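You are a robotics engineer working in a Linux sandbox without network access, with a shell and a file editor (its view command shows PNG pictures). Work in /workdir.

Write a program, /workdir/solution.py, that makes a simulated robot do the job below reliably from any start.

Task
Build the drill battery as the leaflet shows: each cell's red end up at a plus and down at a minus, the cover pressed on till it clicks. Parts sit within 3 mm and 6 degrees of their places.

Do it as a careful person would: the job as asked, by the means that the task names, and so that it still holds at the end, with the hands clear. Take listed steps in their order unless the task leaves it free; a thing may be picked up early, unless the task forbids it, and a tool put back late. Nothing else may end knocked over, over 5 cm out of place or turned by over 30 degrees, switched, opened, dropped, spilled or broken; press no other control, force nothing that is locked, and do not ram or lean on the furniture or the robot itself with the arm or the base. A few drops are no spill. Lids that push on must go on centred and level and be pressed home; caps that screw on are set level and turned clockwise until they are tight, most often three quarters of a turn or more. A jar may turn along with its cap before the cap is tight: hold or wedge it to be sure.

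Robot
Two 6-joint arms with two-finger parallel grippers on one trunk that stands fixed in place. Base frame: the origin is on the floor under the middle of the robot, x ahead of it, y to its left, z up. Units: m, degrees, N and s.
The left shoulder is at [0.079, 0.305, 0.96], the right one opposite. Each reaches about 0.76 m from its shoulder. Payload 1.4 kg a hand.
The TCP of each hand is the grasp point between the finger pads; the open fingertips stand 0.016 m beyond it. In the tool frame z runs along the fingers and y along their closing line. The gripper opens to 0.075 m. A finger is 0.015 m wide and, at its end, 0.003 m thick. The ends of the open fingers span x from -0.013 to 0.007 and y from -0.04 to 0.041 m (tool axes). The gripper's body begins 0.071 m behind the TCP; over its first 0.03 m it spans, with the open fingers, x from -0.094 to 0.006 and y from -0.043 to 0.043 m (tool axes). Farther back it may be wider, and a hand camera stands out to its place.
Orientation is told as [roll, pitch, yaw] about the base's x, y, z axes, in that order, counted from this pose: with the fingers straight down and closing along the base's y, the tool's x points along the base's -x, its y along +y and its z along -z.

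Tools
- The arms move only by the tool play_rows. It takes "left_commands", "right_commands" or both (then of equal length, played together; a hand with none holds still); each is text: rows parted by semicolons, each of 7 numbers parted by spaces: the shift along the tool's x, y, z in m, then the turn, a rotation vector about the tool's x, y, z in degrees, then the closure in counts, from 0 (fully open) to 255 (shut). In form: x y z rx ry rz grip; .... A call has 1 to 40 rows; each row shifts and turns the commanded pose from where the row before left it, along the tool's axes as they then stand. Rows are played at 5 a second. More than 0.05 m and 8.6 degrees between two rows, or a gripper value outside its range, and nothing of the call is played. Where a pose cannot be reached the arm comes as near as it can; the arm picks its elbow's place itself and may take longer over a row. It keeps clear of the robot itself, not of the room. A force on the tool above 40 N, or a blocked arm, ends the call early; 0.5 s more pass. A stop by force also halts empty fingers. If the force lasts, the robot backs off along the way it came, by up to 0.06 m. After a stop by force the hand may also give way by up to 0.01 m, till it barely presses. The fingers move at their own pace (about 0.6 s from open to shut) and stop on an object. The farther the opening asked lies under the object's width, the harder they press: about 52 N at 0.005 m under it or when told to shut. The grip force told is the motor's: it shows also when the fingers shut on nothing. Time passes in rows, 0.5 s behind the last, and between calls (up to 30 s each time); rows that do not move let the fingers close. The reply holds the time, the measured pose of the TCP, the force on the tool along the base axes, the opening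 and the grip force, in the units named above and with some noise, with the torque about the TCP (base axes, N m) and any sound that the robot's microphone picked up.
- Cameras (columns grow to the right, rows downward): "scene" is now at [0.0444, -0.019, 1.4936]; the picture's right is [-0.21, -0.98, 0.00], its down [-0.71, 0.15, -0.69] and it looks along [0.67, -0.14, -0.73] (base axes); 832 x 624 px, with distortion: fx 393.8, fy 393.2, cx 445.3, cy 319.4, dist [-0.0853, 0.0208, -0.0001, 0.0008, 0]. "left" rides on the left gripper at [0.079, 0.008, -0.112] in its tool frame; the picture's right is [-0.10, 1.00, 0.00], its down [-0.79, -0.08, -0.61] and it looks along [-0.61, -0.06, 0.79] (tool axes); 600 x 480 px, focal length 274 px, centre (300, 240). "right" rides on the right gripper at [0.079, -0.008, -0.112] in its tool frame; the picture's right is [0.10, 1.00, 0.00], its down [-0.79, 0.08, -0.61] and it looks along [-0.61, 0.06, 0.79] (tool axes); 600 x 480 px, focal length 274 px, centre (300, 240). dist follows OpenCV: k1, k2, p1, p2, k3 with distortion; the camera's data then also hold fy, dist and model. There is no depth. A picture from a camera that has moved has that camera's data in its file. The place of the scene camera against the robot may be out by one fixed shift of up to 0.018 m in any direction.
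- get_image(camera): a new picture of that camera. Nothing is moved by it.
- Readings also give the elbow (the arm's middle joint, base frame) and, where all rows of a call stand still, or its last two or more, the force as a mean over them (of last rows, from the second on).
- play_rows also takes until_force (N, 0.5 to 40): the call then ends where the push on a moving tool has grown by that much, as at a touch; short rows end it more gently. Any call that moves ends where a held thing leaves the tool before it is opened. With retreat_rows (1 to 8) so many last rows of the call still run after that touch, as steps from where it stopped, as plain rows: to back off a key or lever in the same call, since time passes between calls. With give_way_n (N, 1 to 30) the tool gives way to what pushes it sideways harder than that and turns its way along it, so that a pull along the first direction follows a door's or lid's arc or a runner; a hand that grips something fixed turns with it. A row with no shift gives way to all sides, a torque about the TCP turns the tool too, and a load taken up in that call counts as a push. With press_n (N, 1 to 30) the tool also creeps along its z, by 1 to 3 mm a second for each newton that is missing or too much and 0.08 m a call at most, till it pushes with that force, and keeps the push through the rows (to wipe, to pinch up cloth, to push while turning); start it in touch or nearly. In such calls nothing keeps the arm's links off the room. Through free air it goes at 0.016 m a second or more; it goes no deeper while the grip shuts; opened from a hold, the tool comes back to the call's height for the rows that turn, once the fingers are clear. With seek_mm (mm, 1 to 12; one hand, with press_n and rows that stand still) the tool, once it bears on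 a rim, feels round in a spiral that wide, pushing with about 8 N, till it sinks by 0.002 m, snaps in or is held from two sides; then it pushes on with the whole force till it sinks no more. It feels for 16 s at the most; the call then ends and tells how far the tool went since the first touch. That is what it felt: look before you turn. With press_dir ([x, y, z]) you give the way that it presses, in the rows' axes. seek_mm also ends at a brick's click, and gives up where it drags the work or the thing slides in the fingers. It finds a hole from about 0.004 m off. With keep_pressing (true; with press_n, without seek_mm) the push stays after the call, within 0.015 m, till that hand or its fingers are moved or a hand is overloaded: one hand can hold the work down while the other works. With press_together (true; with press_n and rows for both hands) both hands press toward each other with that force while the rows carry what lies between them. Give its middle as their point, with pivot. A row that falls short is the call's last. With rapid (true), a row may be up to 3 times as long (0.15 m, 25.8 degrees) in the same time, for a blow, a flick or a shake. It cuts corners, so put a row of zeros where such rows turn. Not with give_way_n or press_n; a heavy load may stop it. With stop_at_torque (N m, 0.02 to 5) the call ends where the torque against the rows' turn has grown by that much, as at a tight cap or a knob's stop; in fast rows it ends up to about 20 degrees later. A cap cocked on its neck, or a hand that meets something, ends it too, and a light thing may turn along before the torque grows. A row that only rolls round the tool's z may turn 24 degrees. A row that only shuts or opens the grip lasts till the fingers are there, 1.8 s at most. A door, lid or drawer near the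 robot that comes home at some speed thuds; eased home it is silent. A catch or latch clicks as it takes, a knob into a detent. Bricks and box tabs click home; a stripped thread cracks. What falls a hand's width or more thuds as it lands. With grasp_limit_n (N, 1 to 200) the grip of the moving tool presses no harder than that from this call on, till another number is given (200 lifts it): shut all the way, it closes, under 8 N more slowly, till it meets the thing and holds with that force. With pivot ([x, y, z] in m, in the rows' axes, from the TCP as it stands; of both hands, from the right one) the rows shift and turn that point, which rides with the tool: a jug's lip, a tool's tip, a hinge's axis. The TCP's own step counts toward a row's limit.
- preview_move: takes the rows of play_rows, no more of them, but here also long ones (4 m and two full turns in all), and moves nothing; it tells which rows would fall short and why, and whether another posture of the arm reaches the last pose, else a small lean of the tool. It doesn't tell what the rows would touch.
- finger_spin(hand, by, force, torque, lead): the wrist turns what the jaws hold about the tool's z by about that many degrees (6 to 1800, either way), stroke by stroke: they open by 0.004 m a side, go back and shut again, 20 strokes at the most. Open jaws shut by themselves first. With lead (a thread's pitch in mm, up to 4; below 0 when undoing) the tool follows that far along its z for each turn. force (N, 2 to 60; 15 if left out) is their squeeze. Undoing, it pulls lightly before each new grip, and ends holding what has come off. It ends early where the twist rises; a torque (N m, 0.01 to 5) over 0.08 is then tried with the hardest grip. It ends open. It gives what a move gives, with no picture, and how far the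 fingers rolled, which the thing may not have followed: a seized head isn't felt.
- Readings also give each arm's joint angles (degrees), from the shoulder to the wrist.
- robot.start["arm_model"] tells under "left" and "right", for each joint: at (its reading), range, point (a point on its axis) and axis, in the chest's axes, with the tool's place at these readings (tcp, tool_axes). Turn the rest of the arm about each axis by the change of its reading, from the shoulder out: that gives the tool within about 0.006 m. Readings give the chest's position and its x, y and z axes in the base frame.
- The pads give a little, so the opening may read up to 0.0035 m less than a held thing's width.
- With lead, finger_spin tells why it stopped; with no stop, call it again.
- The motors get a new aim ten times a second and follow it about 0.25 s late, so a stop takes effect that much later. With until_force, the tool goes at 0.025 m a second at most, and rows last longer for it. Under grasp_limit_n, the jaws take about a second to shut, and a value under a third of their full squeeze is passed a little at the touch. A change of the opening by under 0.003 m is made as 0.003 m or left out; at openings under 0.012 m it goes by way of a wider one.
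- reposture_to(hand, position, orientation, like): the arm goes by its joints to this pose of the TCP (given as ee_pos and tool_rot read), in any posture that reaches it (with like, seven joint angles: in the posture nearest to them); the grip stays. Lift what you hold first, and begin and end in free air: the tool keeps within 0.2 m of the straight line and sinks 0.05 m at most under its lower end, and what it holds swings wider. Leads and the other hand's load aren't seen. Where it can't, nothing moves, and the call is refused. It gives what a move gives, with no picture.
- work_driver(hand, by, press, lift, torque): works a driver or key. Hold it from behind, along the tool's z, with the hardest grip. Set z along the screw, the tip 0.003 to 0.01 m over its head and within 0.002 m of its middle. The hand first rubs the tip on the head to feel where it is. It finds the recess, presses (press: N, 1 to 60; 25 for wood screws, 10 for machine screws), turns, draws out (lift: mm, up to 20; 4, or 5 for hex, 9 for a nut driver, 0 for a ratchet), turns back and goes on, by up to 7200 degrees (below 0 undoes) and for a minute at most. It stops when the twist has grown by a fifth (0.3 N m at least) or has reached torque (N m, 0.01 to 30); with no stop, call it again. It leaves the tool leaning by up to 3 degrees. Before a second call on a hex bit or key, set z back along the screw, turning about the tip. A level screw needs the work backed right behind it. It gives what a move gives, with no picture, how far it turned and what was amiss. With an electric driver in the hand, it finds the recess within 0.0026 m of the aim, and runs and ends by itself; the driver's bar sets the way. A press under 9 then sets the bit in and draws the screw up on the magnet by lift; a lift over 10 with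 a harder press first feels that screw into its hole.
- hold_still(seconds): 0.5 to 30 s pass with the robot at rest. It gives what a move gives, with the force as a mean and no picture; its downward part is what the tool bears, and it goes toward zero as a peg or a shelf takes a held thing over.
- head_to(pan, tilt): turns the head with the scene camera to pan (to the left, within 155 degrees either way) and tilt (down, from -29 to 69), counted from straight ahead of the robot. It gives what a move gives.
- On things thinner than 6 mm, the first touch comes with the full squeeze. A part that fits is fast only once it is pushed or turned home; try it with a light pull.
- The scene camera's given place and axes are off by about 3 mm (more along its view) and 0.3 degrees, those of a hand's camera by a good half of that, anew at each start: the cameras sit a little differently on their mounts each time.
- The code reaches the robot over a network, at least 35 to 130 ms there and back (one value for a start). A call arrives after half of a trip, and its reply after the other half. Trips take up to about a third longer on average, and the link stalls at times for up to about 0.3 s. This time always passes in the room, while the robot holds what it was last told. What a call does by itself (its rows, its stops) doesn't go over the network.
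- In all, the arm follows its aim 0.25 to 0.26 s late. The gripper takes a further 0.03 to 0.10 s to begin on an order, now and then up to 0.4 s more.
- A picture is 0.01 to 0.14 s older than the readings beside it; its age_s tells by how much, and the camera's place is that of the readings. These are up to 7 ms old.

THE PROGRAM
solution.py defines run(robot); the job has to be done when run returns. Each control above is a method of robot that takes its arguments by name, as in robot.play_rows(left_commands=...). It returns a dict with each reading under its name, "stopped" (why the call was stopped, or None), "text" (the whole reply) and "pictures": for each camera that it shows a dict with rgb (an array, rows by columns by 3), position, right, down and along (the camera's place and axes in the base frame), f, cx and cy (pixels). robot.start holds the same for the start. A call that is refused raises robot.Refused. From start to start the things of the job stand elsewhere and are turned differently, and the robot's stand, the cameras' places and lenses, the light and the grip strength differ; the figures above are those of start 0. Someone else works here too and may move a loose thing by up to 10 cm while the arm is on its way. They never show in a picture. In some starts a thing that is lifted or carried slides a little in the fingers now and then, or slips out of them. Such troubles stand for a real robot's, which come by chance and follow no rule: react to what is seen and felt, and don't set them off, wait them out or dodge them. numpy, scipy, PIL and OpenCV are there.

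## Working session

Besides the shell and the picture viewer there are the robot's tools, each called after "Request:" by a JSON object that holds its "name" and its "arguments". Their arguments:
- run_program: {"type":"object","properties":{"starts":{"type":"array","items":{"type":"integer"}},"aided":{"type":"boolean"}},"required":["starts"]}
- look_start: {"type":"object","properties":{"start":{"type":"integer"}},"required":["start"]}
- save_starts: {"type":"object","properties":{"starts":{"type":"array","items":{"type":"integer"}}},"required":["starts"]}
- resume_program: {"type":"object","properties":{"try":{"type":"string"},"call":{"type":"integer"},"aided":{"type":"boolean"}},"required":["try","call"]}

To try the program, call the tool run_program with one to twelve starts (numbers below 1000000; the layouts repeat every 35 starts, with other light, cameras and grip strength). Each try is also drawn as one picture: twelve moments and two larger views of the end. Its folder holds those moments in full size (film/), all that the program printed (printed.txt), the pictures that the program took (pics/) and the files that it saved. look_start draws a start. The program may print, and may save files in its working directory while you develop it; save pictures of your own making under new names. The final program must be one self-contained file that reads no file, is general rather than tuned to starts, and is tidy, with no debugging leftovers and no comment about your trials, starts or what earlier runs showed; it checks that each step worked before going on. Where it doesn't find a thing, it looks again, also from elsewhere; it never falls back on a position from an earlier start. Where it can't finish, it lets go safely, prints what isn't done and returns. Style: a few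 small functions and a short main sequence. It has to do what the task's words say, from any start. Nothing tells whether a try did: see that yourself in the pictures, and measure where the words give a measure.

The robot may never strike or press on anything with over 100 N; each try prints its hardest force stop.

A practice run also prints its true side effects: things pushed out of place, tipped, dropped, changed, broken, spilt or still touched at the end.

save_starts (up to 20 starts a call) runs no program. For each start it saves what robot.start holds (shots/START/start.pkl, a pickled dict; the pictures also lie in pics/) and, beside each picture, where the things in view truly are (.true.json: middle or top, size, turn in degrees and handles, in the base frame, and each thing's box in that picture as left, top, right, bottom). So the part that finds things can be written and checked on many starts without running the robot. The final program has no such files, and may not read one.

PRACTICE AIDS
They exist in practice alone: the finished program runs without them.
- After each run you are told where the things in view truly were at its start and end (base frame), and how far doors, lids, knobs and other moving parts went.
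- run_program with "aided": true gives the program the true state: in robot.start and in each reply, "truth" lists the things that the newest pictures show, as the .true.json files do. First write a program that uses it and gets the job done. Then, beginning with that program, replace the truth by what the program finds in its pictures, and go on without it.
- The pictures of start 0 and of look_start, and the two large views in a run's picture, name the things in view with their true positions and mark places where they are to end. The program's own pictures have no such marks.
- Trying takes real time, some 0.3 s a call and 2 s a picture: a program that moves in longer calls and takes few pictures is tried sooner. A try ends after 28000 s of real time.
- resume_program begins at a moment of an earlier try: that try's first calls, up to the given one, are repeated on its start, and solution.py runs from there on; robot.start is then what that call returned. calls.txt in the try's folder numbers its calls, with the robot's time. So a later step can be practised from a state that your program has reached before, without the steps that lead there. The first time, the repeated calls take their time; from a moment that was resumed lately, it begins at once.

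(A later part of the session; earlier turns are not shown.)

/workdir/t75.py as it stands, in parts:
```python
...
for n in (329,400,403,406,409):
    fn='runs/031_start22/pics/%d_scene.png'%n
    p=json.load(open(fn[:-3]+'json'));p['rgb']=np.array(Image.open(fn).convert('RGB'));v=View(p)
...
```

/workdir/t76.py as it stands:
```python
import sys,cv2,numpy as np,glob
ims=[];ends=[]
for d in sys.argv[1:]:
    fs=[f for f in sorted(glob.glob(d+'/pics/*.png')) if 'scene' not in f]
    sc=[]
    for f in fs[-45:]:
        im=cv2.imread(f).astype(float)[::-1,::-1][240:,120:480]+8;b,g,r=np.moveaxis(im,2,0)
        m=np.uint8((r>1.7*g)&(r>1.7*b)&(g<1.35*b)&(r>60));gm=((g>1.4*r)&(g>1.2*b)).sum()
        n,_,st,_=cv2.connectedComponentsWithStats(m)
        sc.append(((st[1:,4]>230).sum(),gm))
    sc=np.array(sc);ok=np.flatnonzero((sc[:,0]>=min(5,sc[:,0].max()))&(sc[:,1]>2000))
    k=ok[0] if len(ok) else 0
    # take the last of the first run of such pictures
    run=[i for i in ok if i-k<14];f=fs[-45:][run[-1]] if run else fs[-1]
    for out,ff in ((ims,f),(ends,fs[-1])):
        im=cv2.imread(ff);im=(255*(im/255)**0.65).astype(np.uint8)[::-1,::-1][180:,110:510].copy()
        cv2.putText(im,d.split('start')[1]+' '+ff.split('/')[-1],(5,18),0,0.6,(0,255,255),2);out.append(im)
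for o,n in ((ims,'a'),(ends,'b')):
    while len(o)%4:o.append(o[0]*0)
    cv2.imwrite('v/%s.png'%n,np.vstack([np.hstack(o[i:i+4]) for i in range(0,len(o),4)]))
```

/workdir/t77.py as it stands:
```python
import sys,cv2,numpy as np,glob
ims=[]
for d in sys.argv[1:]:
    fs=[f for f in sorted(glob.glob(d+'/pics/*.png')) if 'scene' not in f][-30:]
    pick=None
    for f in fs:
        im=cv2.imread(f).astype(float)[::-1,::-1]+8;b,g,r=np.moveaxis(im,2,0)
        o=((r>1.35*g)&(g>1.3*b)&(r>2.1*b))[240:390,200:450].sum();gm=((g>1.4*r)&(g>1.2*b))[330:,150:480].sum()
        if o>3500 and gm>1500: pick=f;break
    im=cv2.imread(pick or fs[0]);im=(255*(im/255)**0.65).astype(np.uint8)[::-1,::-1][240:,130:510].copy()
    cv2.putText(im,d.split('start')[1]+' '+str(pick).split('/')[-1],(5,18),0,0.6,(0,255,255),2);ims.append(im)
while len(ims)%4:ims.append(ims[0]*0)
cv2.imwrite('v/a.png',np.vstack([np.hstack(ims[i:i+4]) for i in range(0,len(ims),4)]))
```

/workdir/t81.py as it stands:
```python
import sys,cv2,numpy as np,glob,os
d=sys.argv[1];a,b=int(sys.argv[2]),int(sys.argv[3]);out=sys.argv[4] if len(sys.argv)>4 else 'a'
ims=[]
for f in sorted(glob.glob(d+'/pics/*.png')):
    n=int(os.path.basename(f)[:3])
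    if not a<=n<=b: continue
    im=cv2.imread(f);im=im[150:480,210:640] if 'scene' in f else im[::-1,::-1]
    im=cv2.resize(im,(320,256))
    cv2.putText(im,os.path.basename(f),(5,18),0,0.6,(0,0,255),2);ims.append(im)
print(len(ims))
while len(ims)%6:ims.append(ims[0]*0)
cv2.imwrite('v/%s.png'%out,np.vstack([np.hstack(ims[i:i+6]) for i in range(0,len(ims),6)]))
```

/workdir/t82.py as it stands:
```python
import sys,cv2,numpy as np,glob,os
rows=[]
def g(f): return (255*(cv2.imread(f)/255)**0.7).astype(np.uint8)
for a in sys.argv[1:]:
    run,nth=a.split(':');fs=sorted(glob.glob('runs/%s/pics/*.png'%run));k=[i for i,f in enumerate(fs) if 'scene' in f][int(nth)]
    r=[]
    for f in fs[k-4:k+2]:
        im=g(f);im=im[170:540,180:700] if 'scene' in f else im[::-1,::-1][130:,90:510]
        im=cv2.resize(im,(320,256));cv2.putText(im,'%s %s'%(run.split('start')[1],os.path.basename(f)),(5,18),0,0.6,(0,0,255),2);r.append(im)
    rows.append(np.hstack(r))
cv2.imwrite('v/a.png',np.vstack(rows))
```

```bash
cd /workdir; cmp solution.py old/v31/solution_final.py && cmp solution.py runs/052_start518/solution.py && echo same file; for r in runs/052_*; do echo "== $r: printed [$(cat $r/printed.txt | head -3)] scenes: $(ls $r/pics | grep '_scene.png' | sed 's/_scene.png//' | tr '\n' ' ')"; done; python t76.py runs/052* && python t77.py runs/052*
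```

```text
same file
== runs/052_start486: printed [] scenes: 000 005 024 049 
== runs/052_start487: printed [] scenes: 000 006 025 051 
== runs/052_start488: printed [] scenes: 000 006 025 050 
== runs/052_start489: printed [] scenes: 000 005 024 049 185 
== runs/052_start506: printed [] scenes: 000 005 024 048 
== runs/052_start507: printed [] scenes: 000 005 024 049 428 
== runs/052_start509: printed [] scenes: 000 005 024 049 
== runs/052_start512: printed [] scenes: 000 005 024 049 
== runs/052_start515: printed [] scenes: 000 005 024 049 303 
== runs/052_start518: printed [] scenes: 000 005 024 049 293 333 
```

View /workdir/v/a.png

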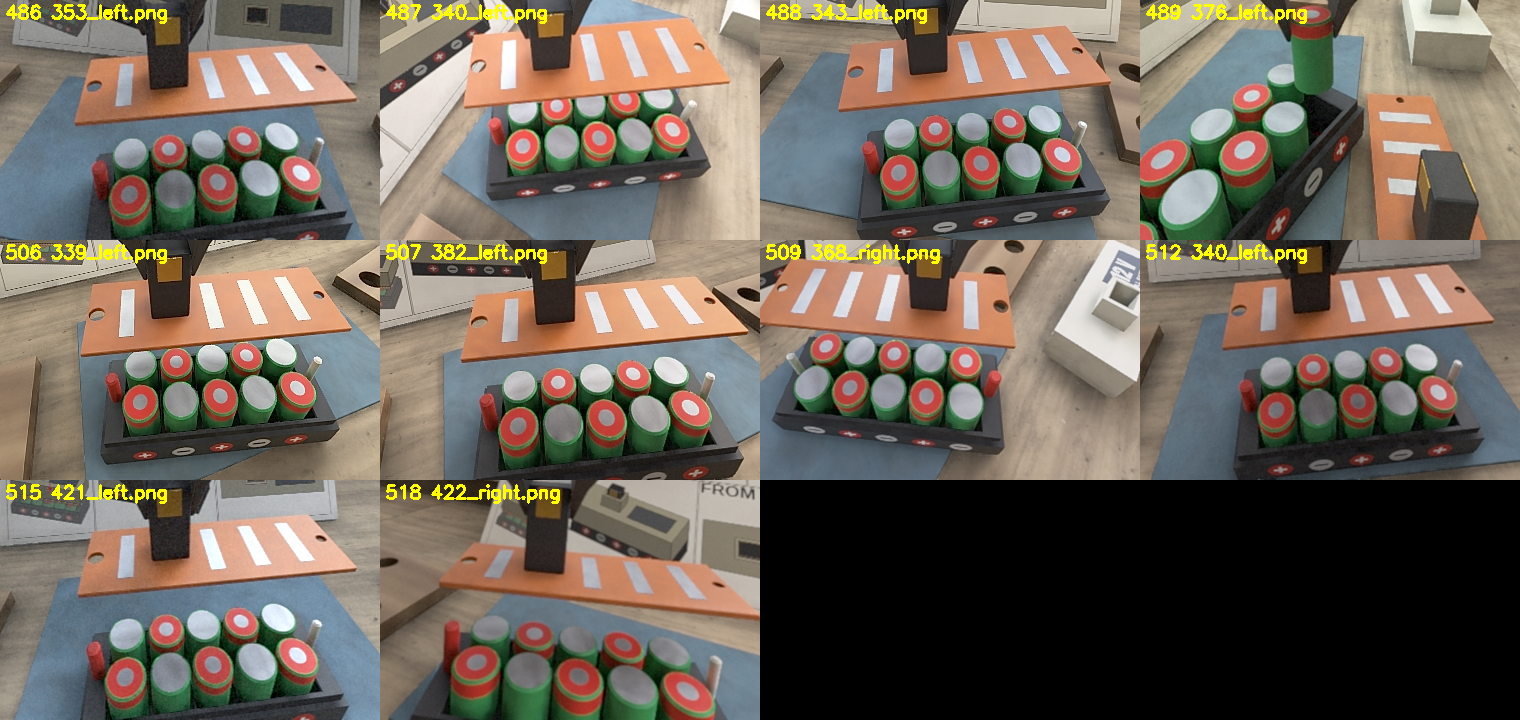

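View /workdir/v/b.png

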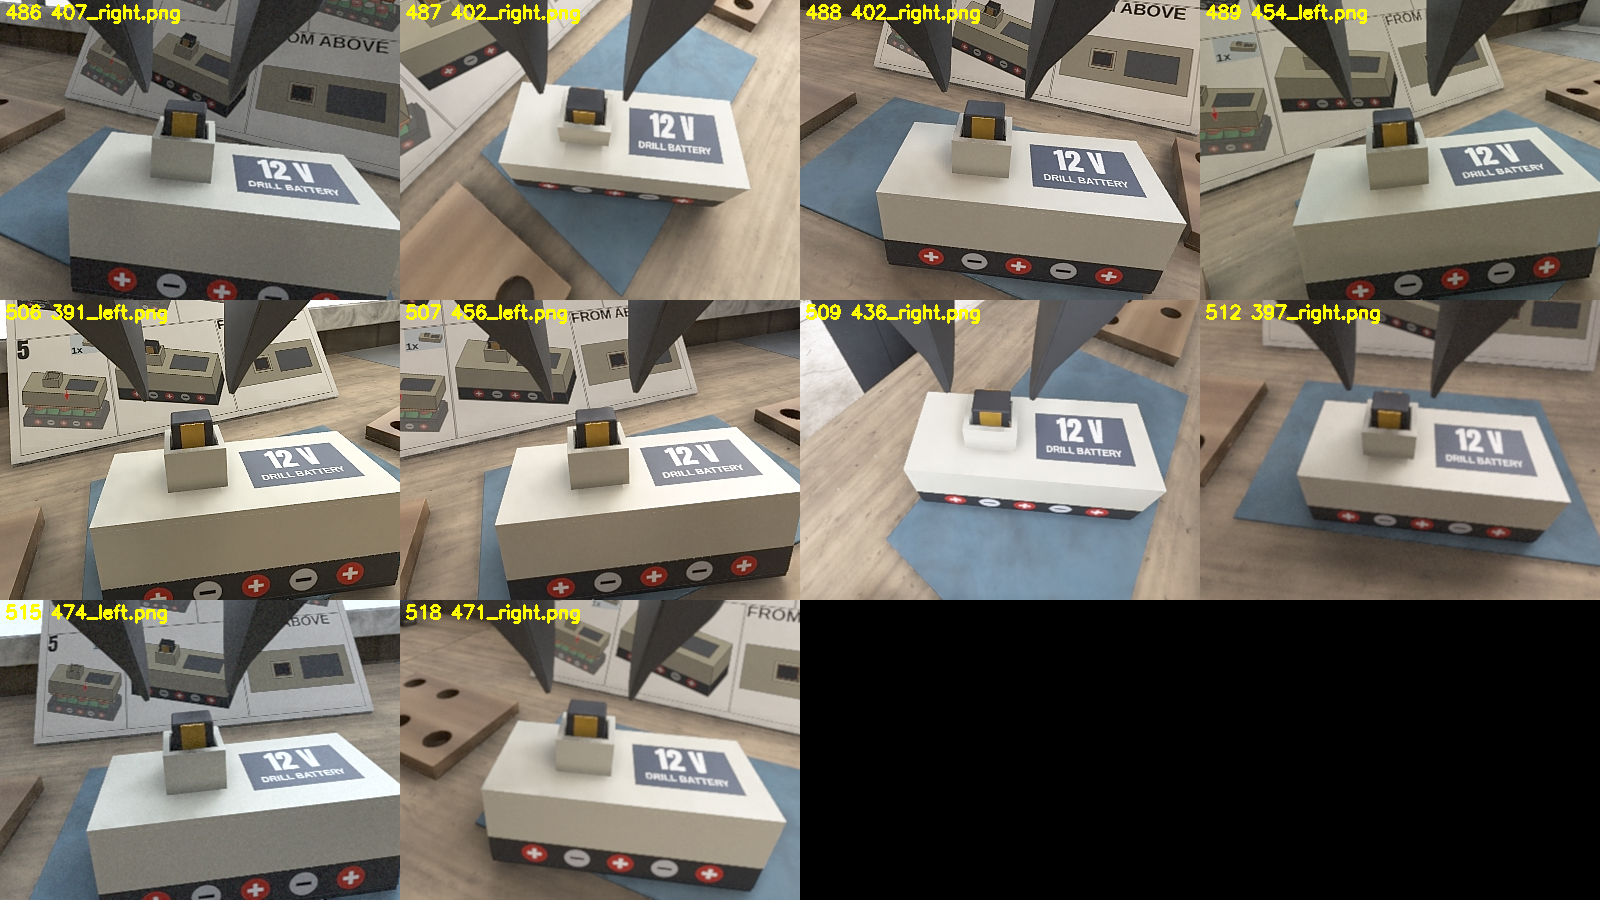

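```bash
cd /workdir && python t81.py runs/052_start489 376 415 d && python t82.py 052_start489:4 052_start507:4 052_start515:4 052_start518:4 052_start518:5; for s in 489 507 515 518; do echo == $s; awk '/head_to/{n++; if(n>4){for(i=13;i>=1;i--) printf "%s | ", b[(NR-i)%14]; print $0}} {b[NR%14]=$2" "$4}' runs/052_start$s/calls.txt; done
```

```text
12
== 489
== 507
== 515
== 518
451.6 get_image | 458.5 play_rows | 459.4 reposture_to | 465.9 play_rows | 466.0 get_image | 467.8 play_rows | 467.9 get_image | 469.8 play_rows | 471.3 play_rows | 473.5 play_rows | 474.3 reposture_to | 476.1 play_rows | 482.4 play_rows | 291 483.6 s head_to
```

View /workdir/v/d.png

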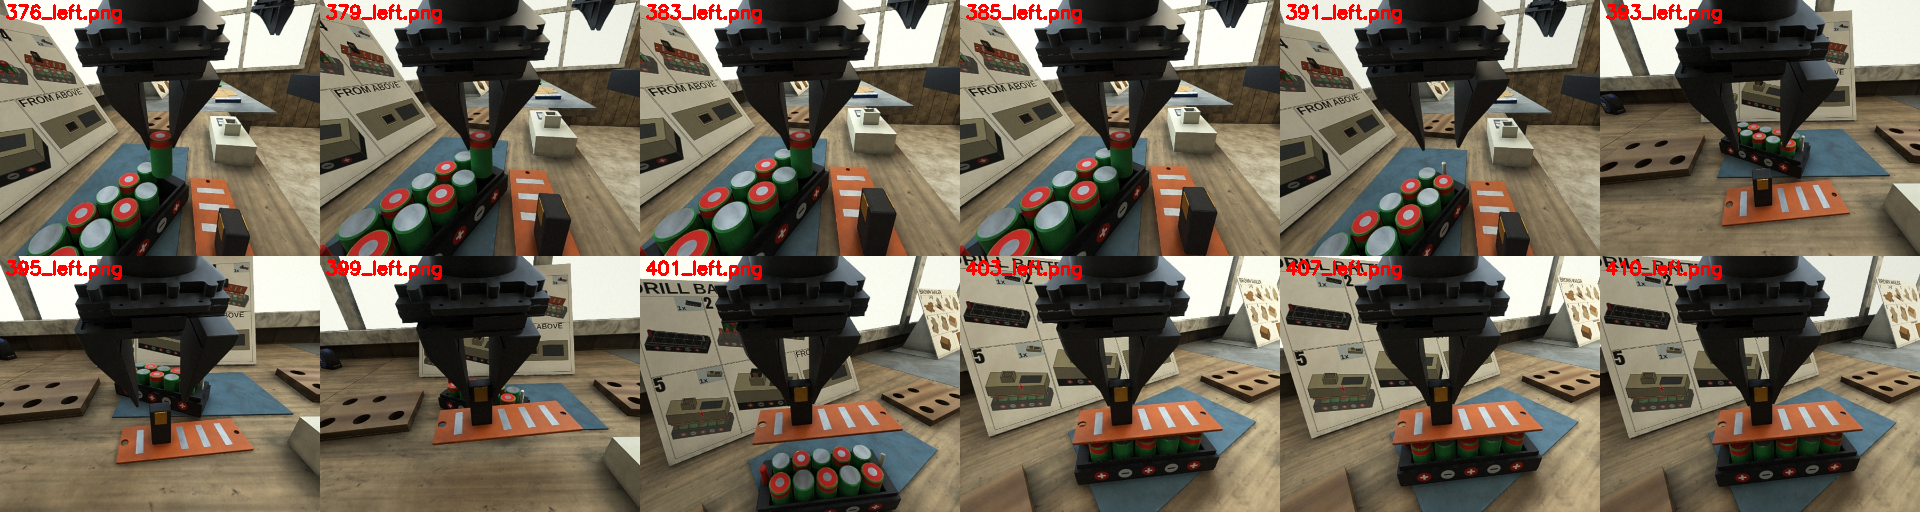

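View /workdir/v/a.png

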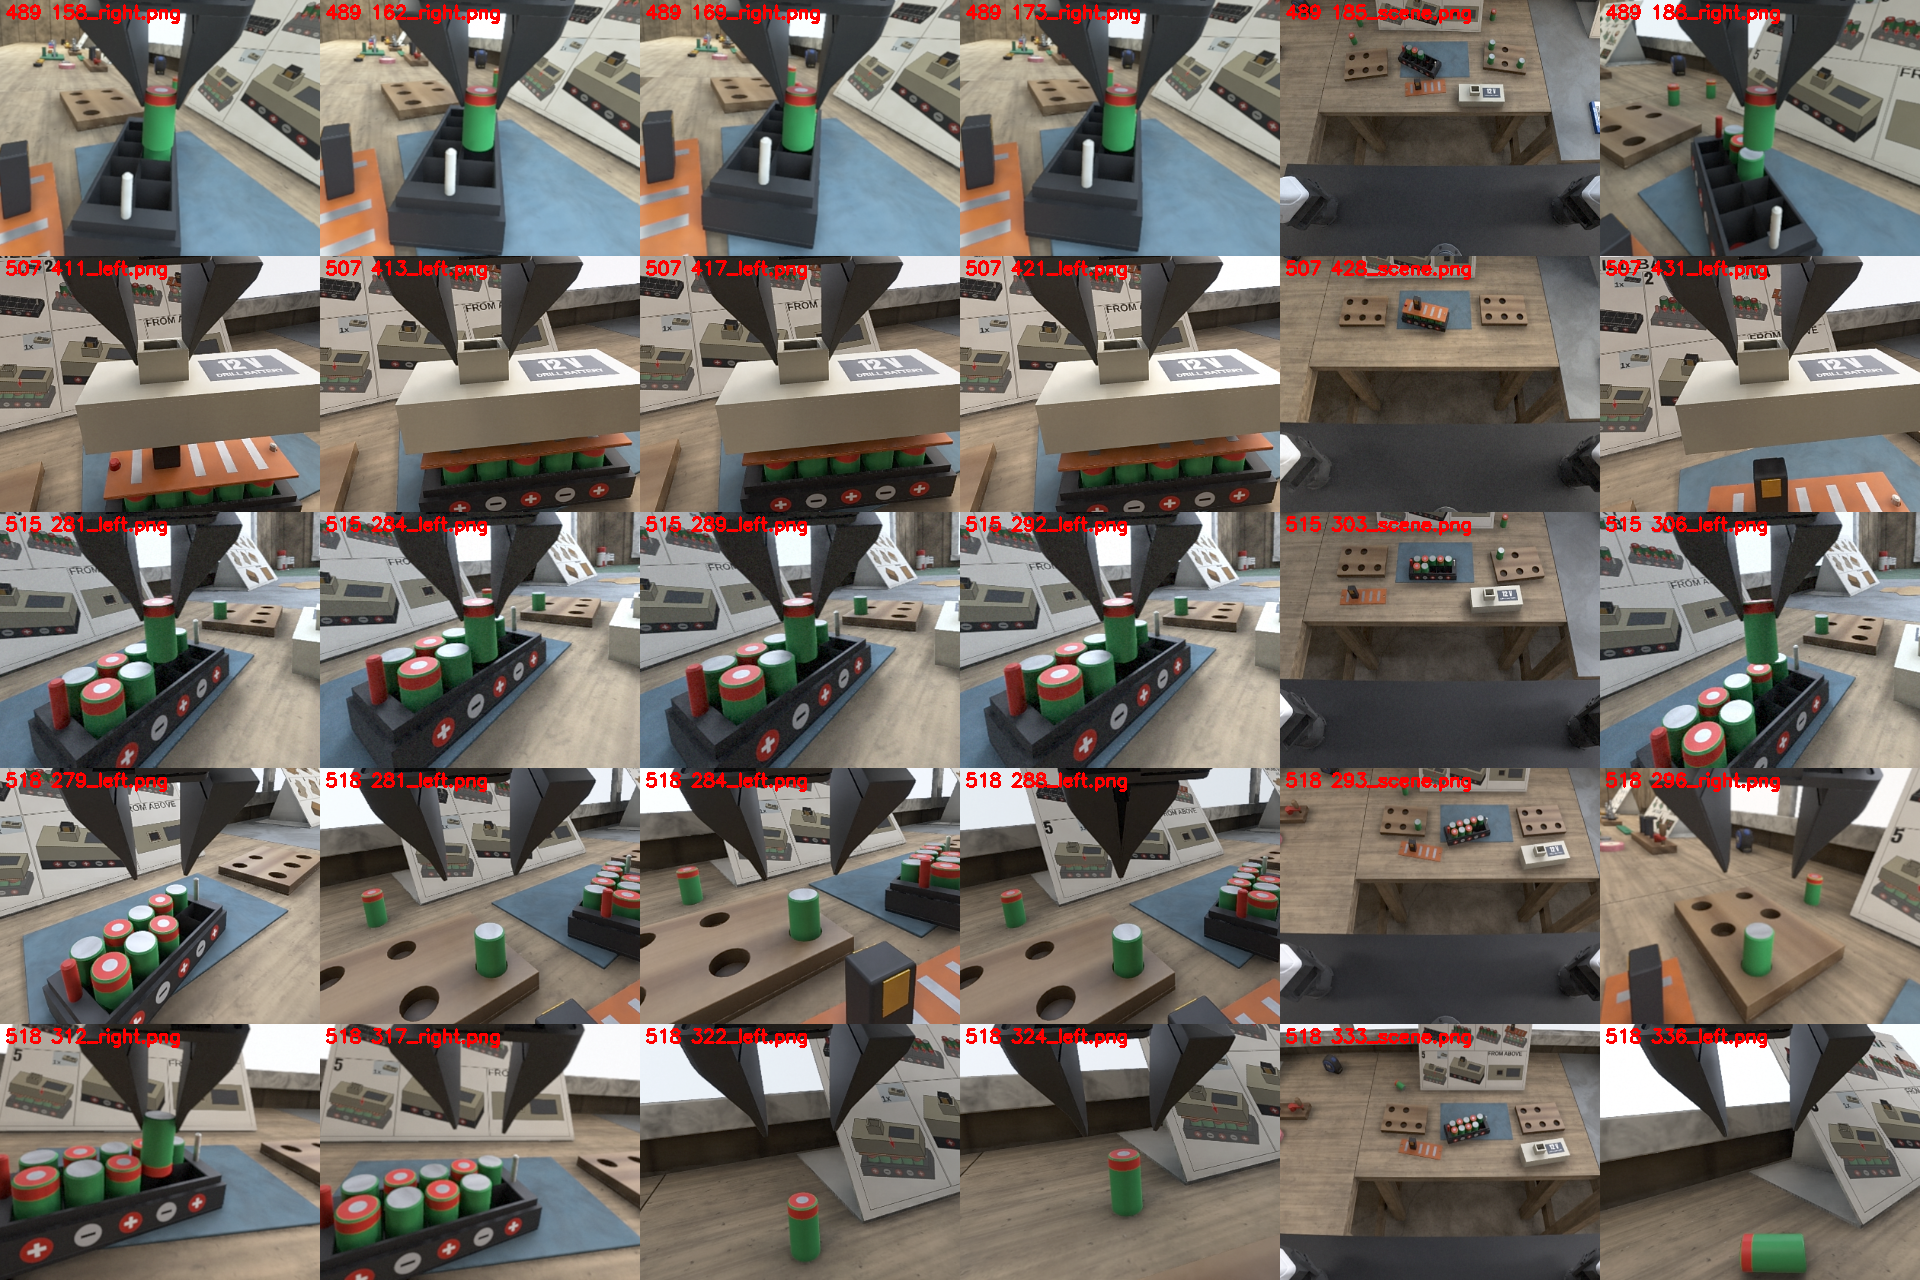

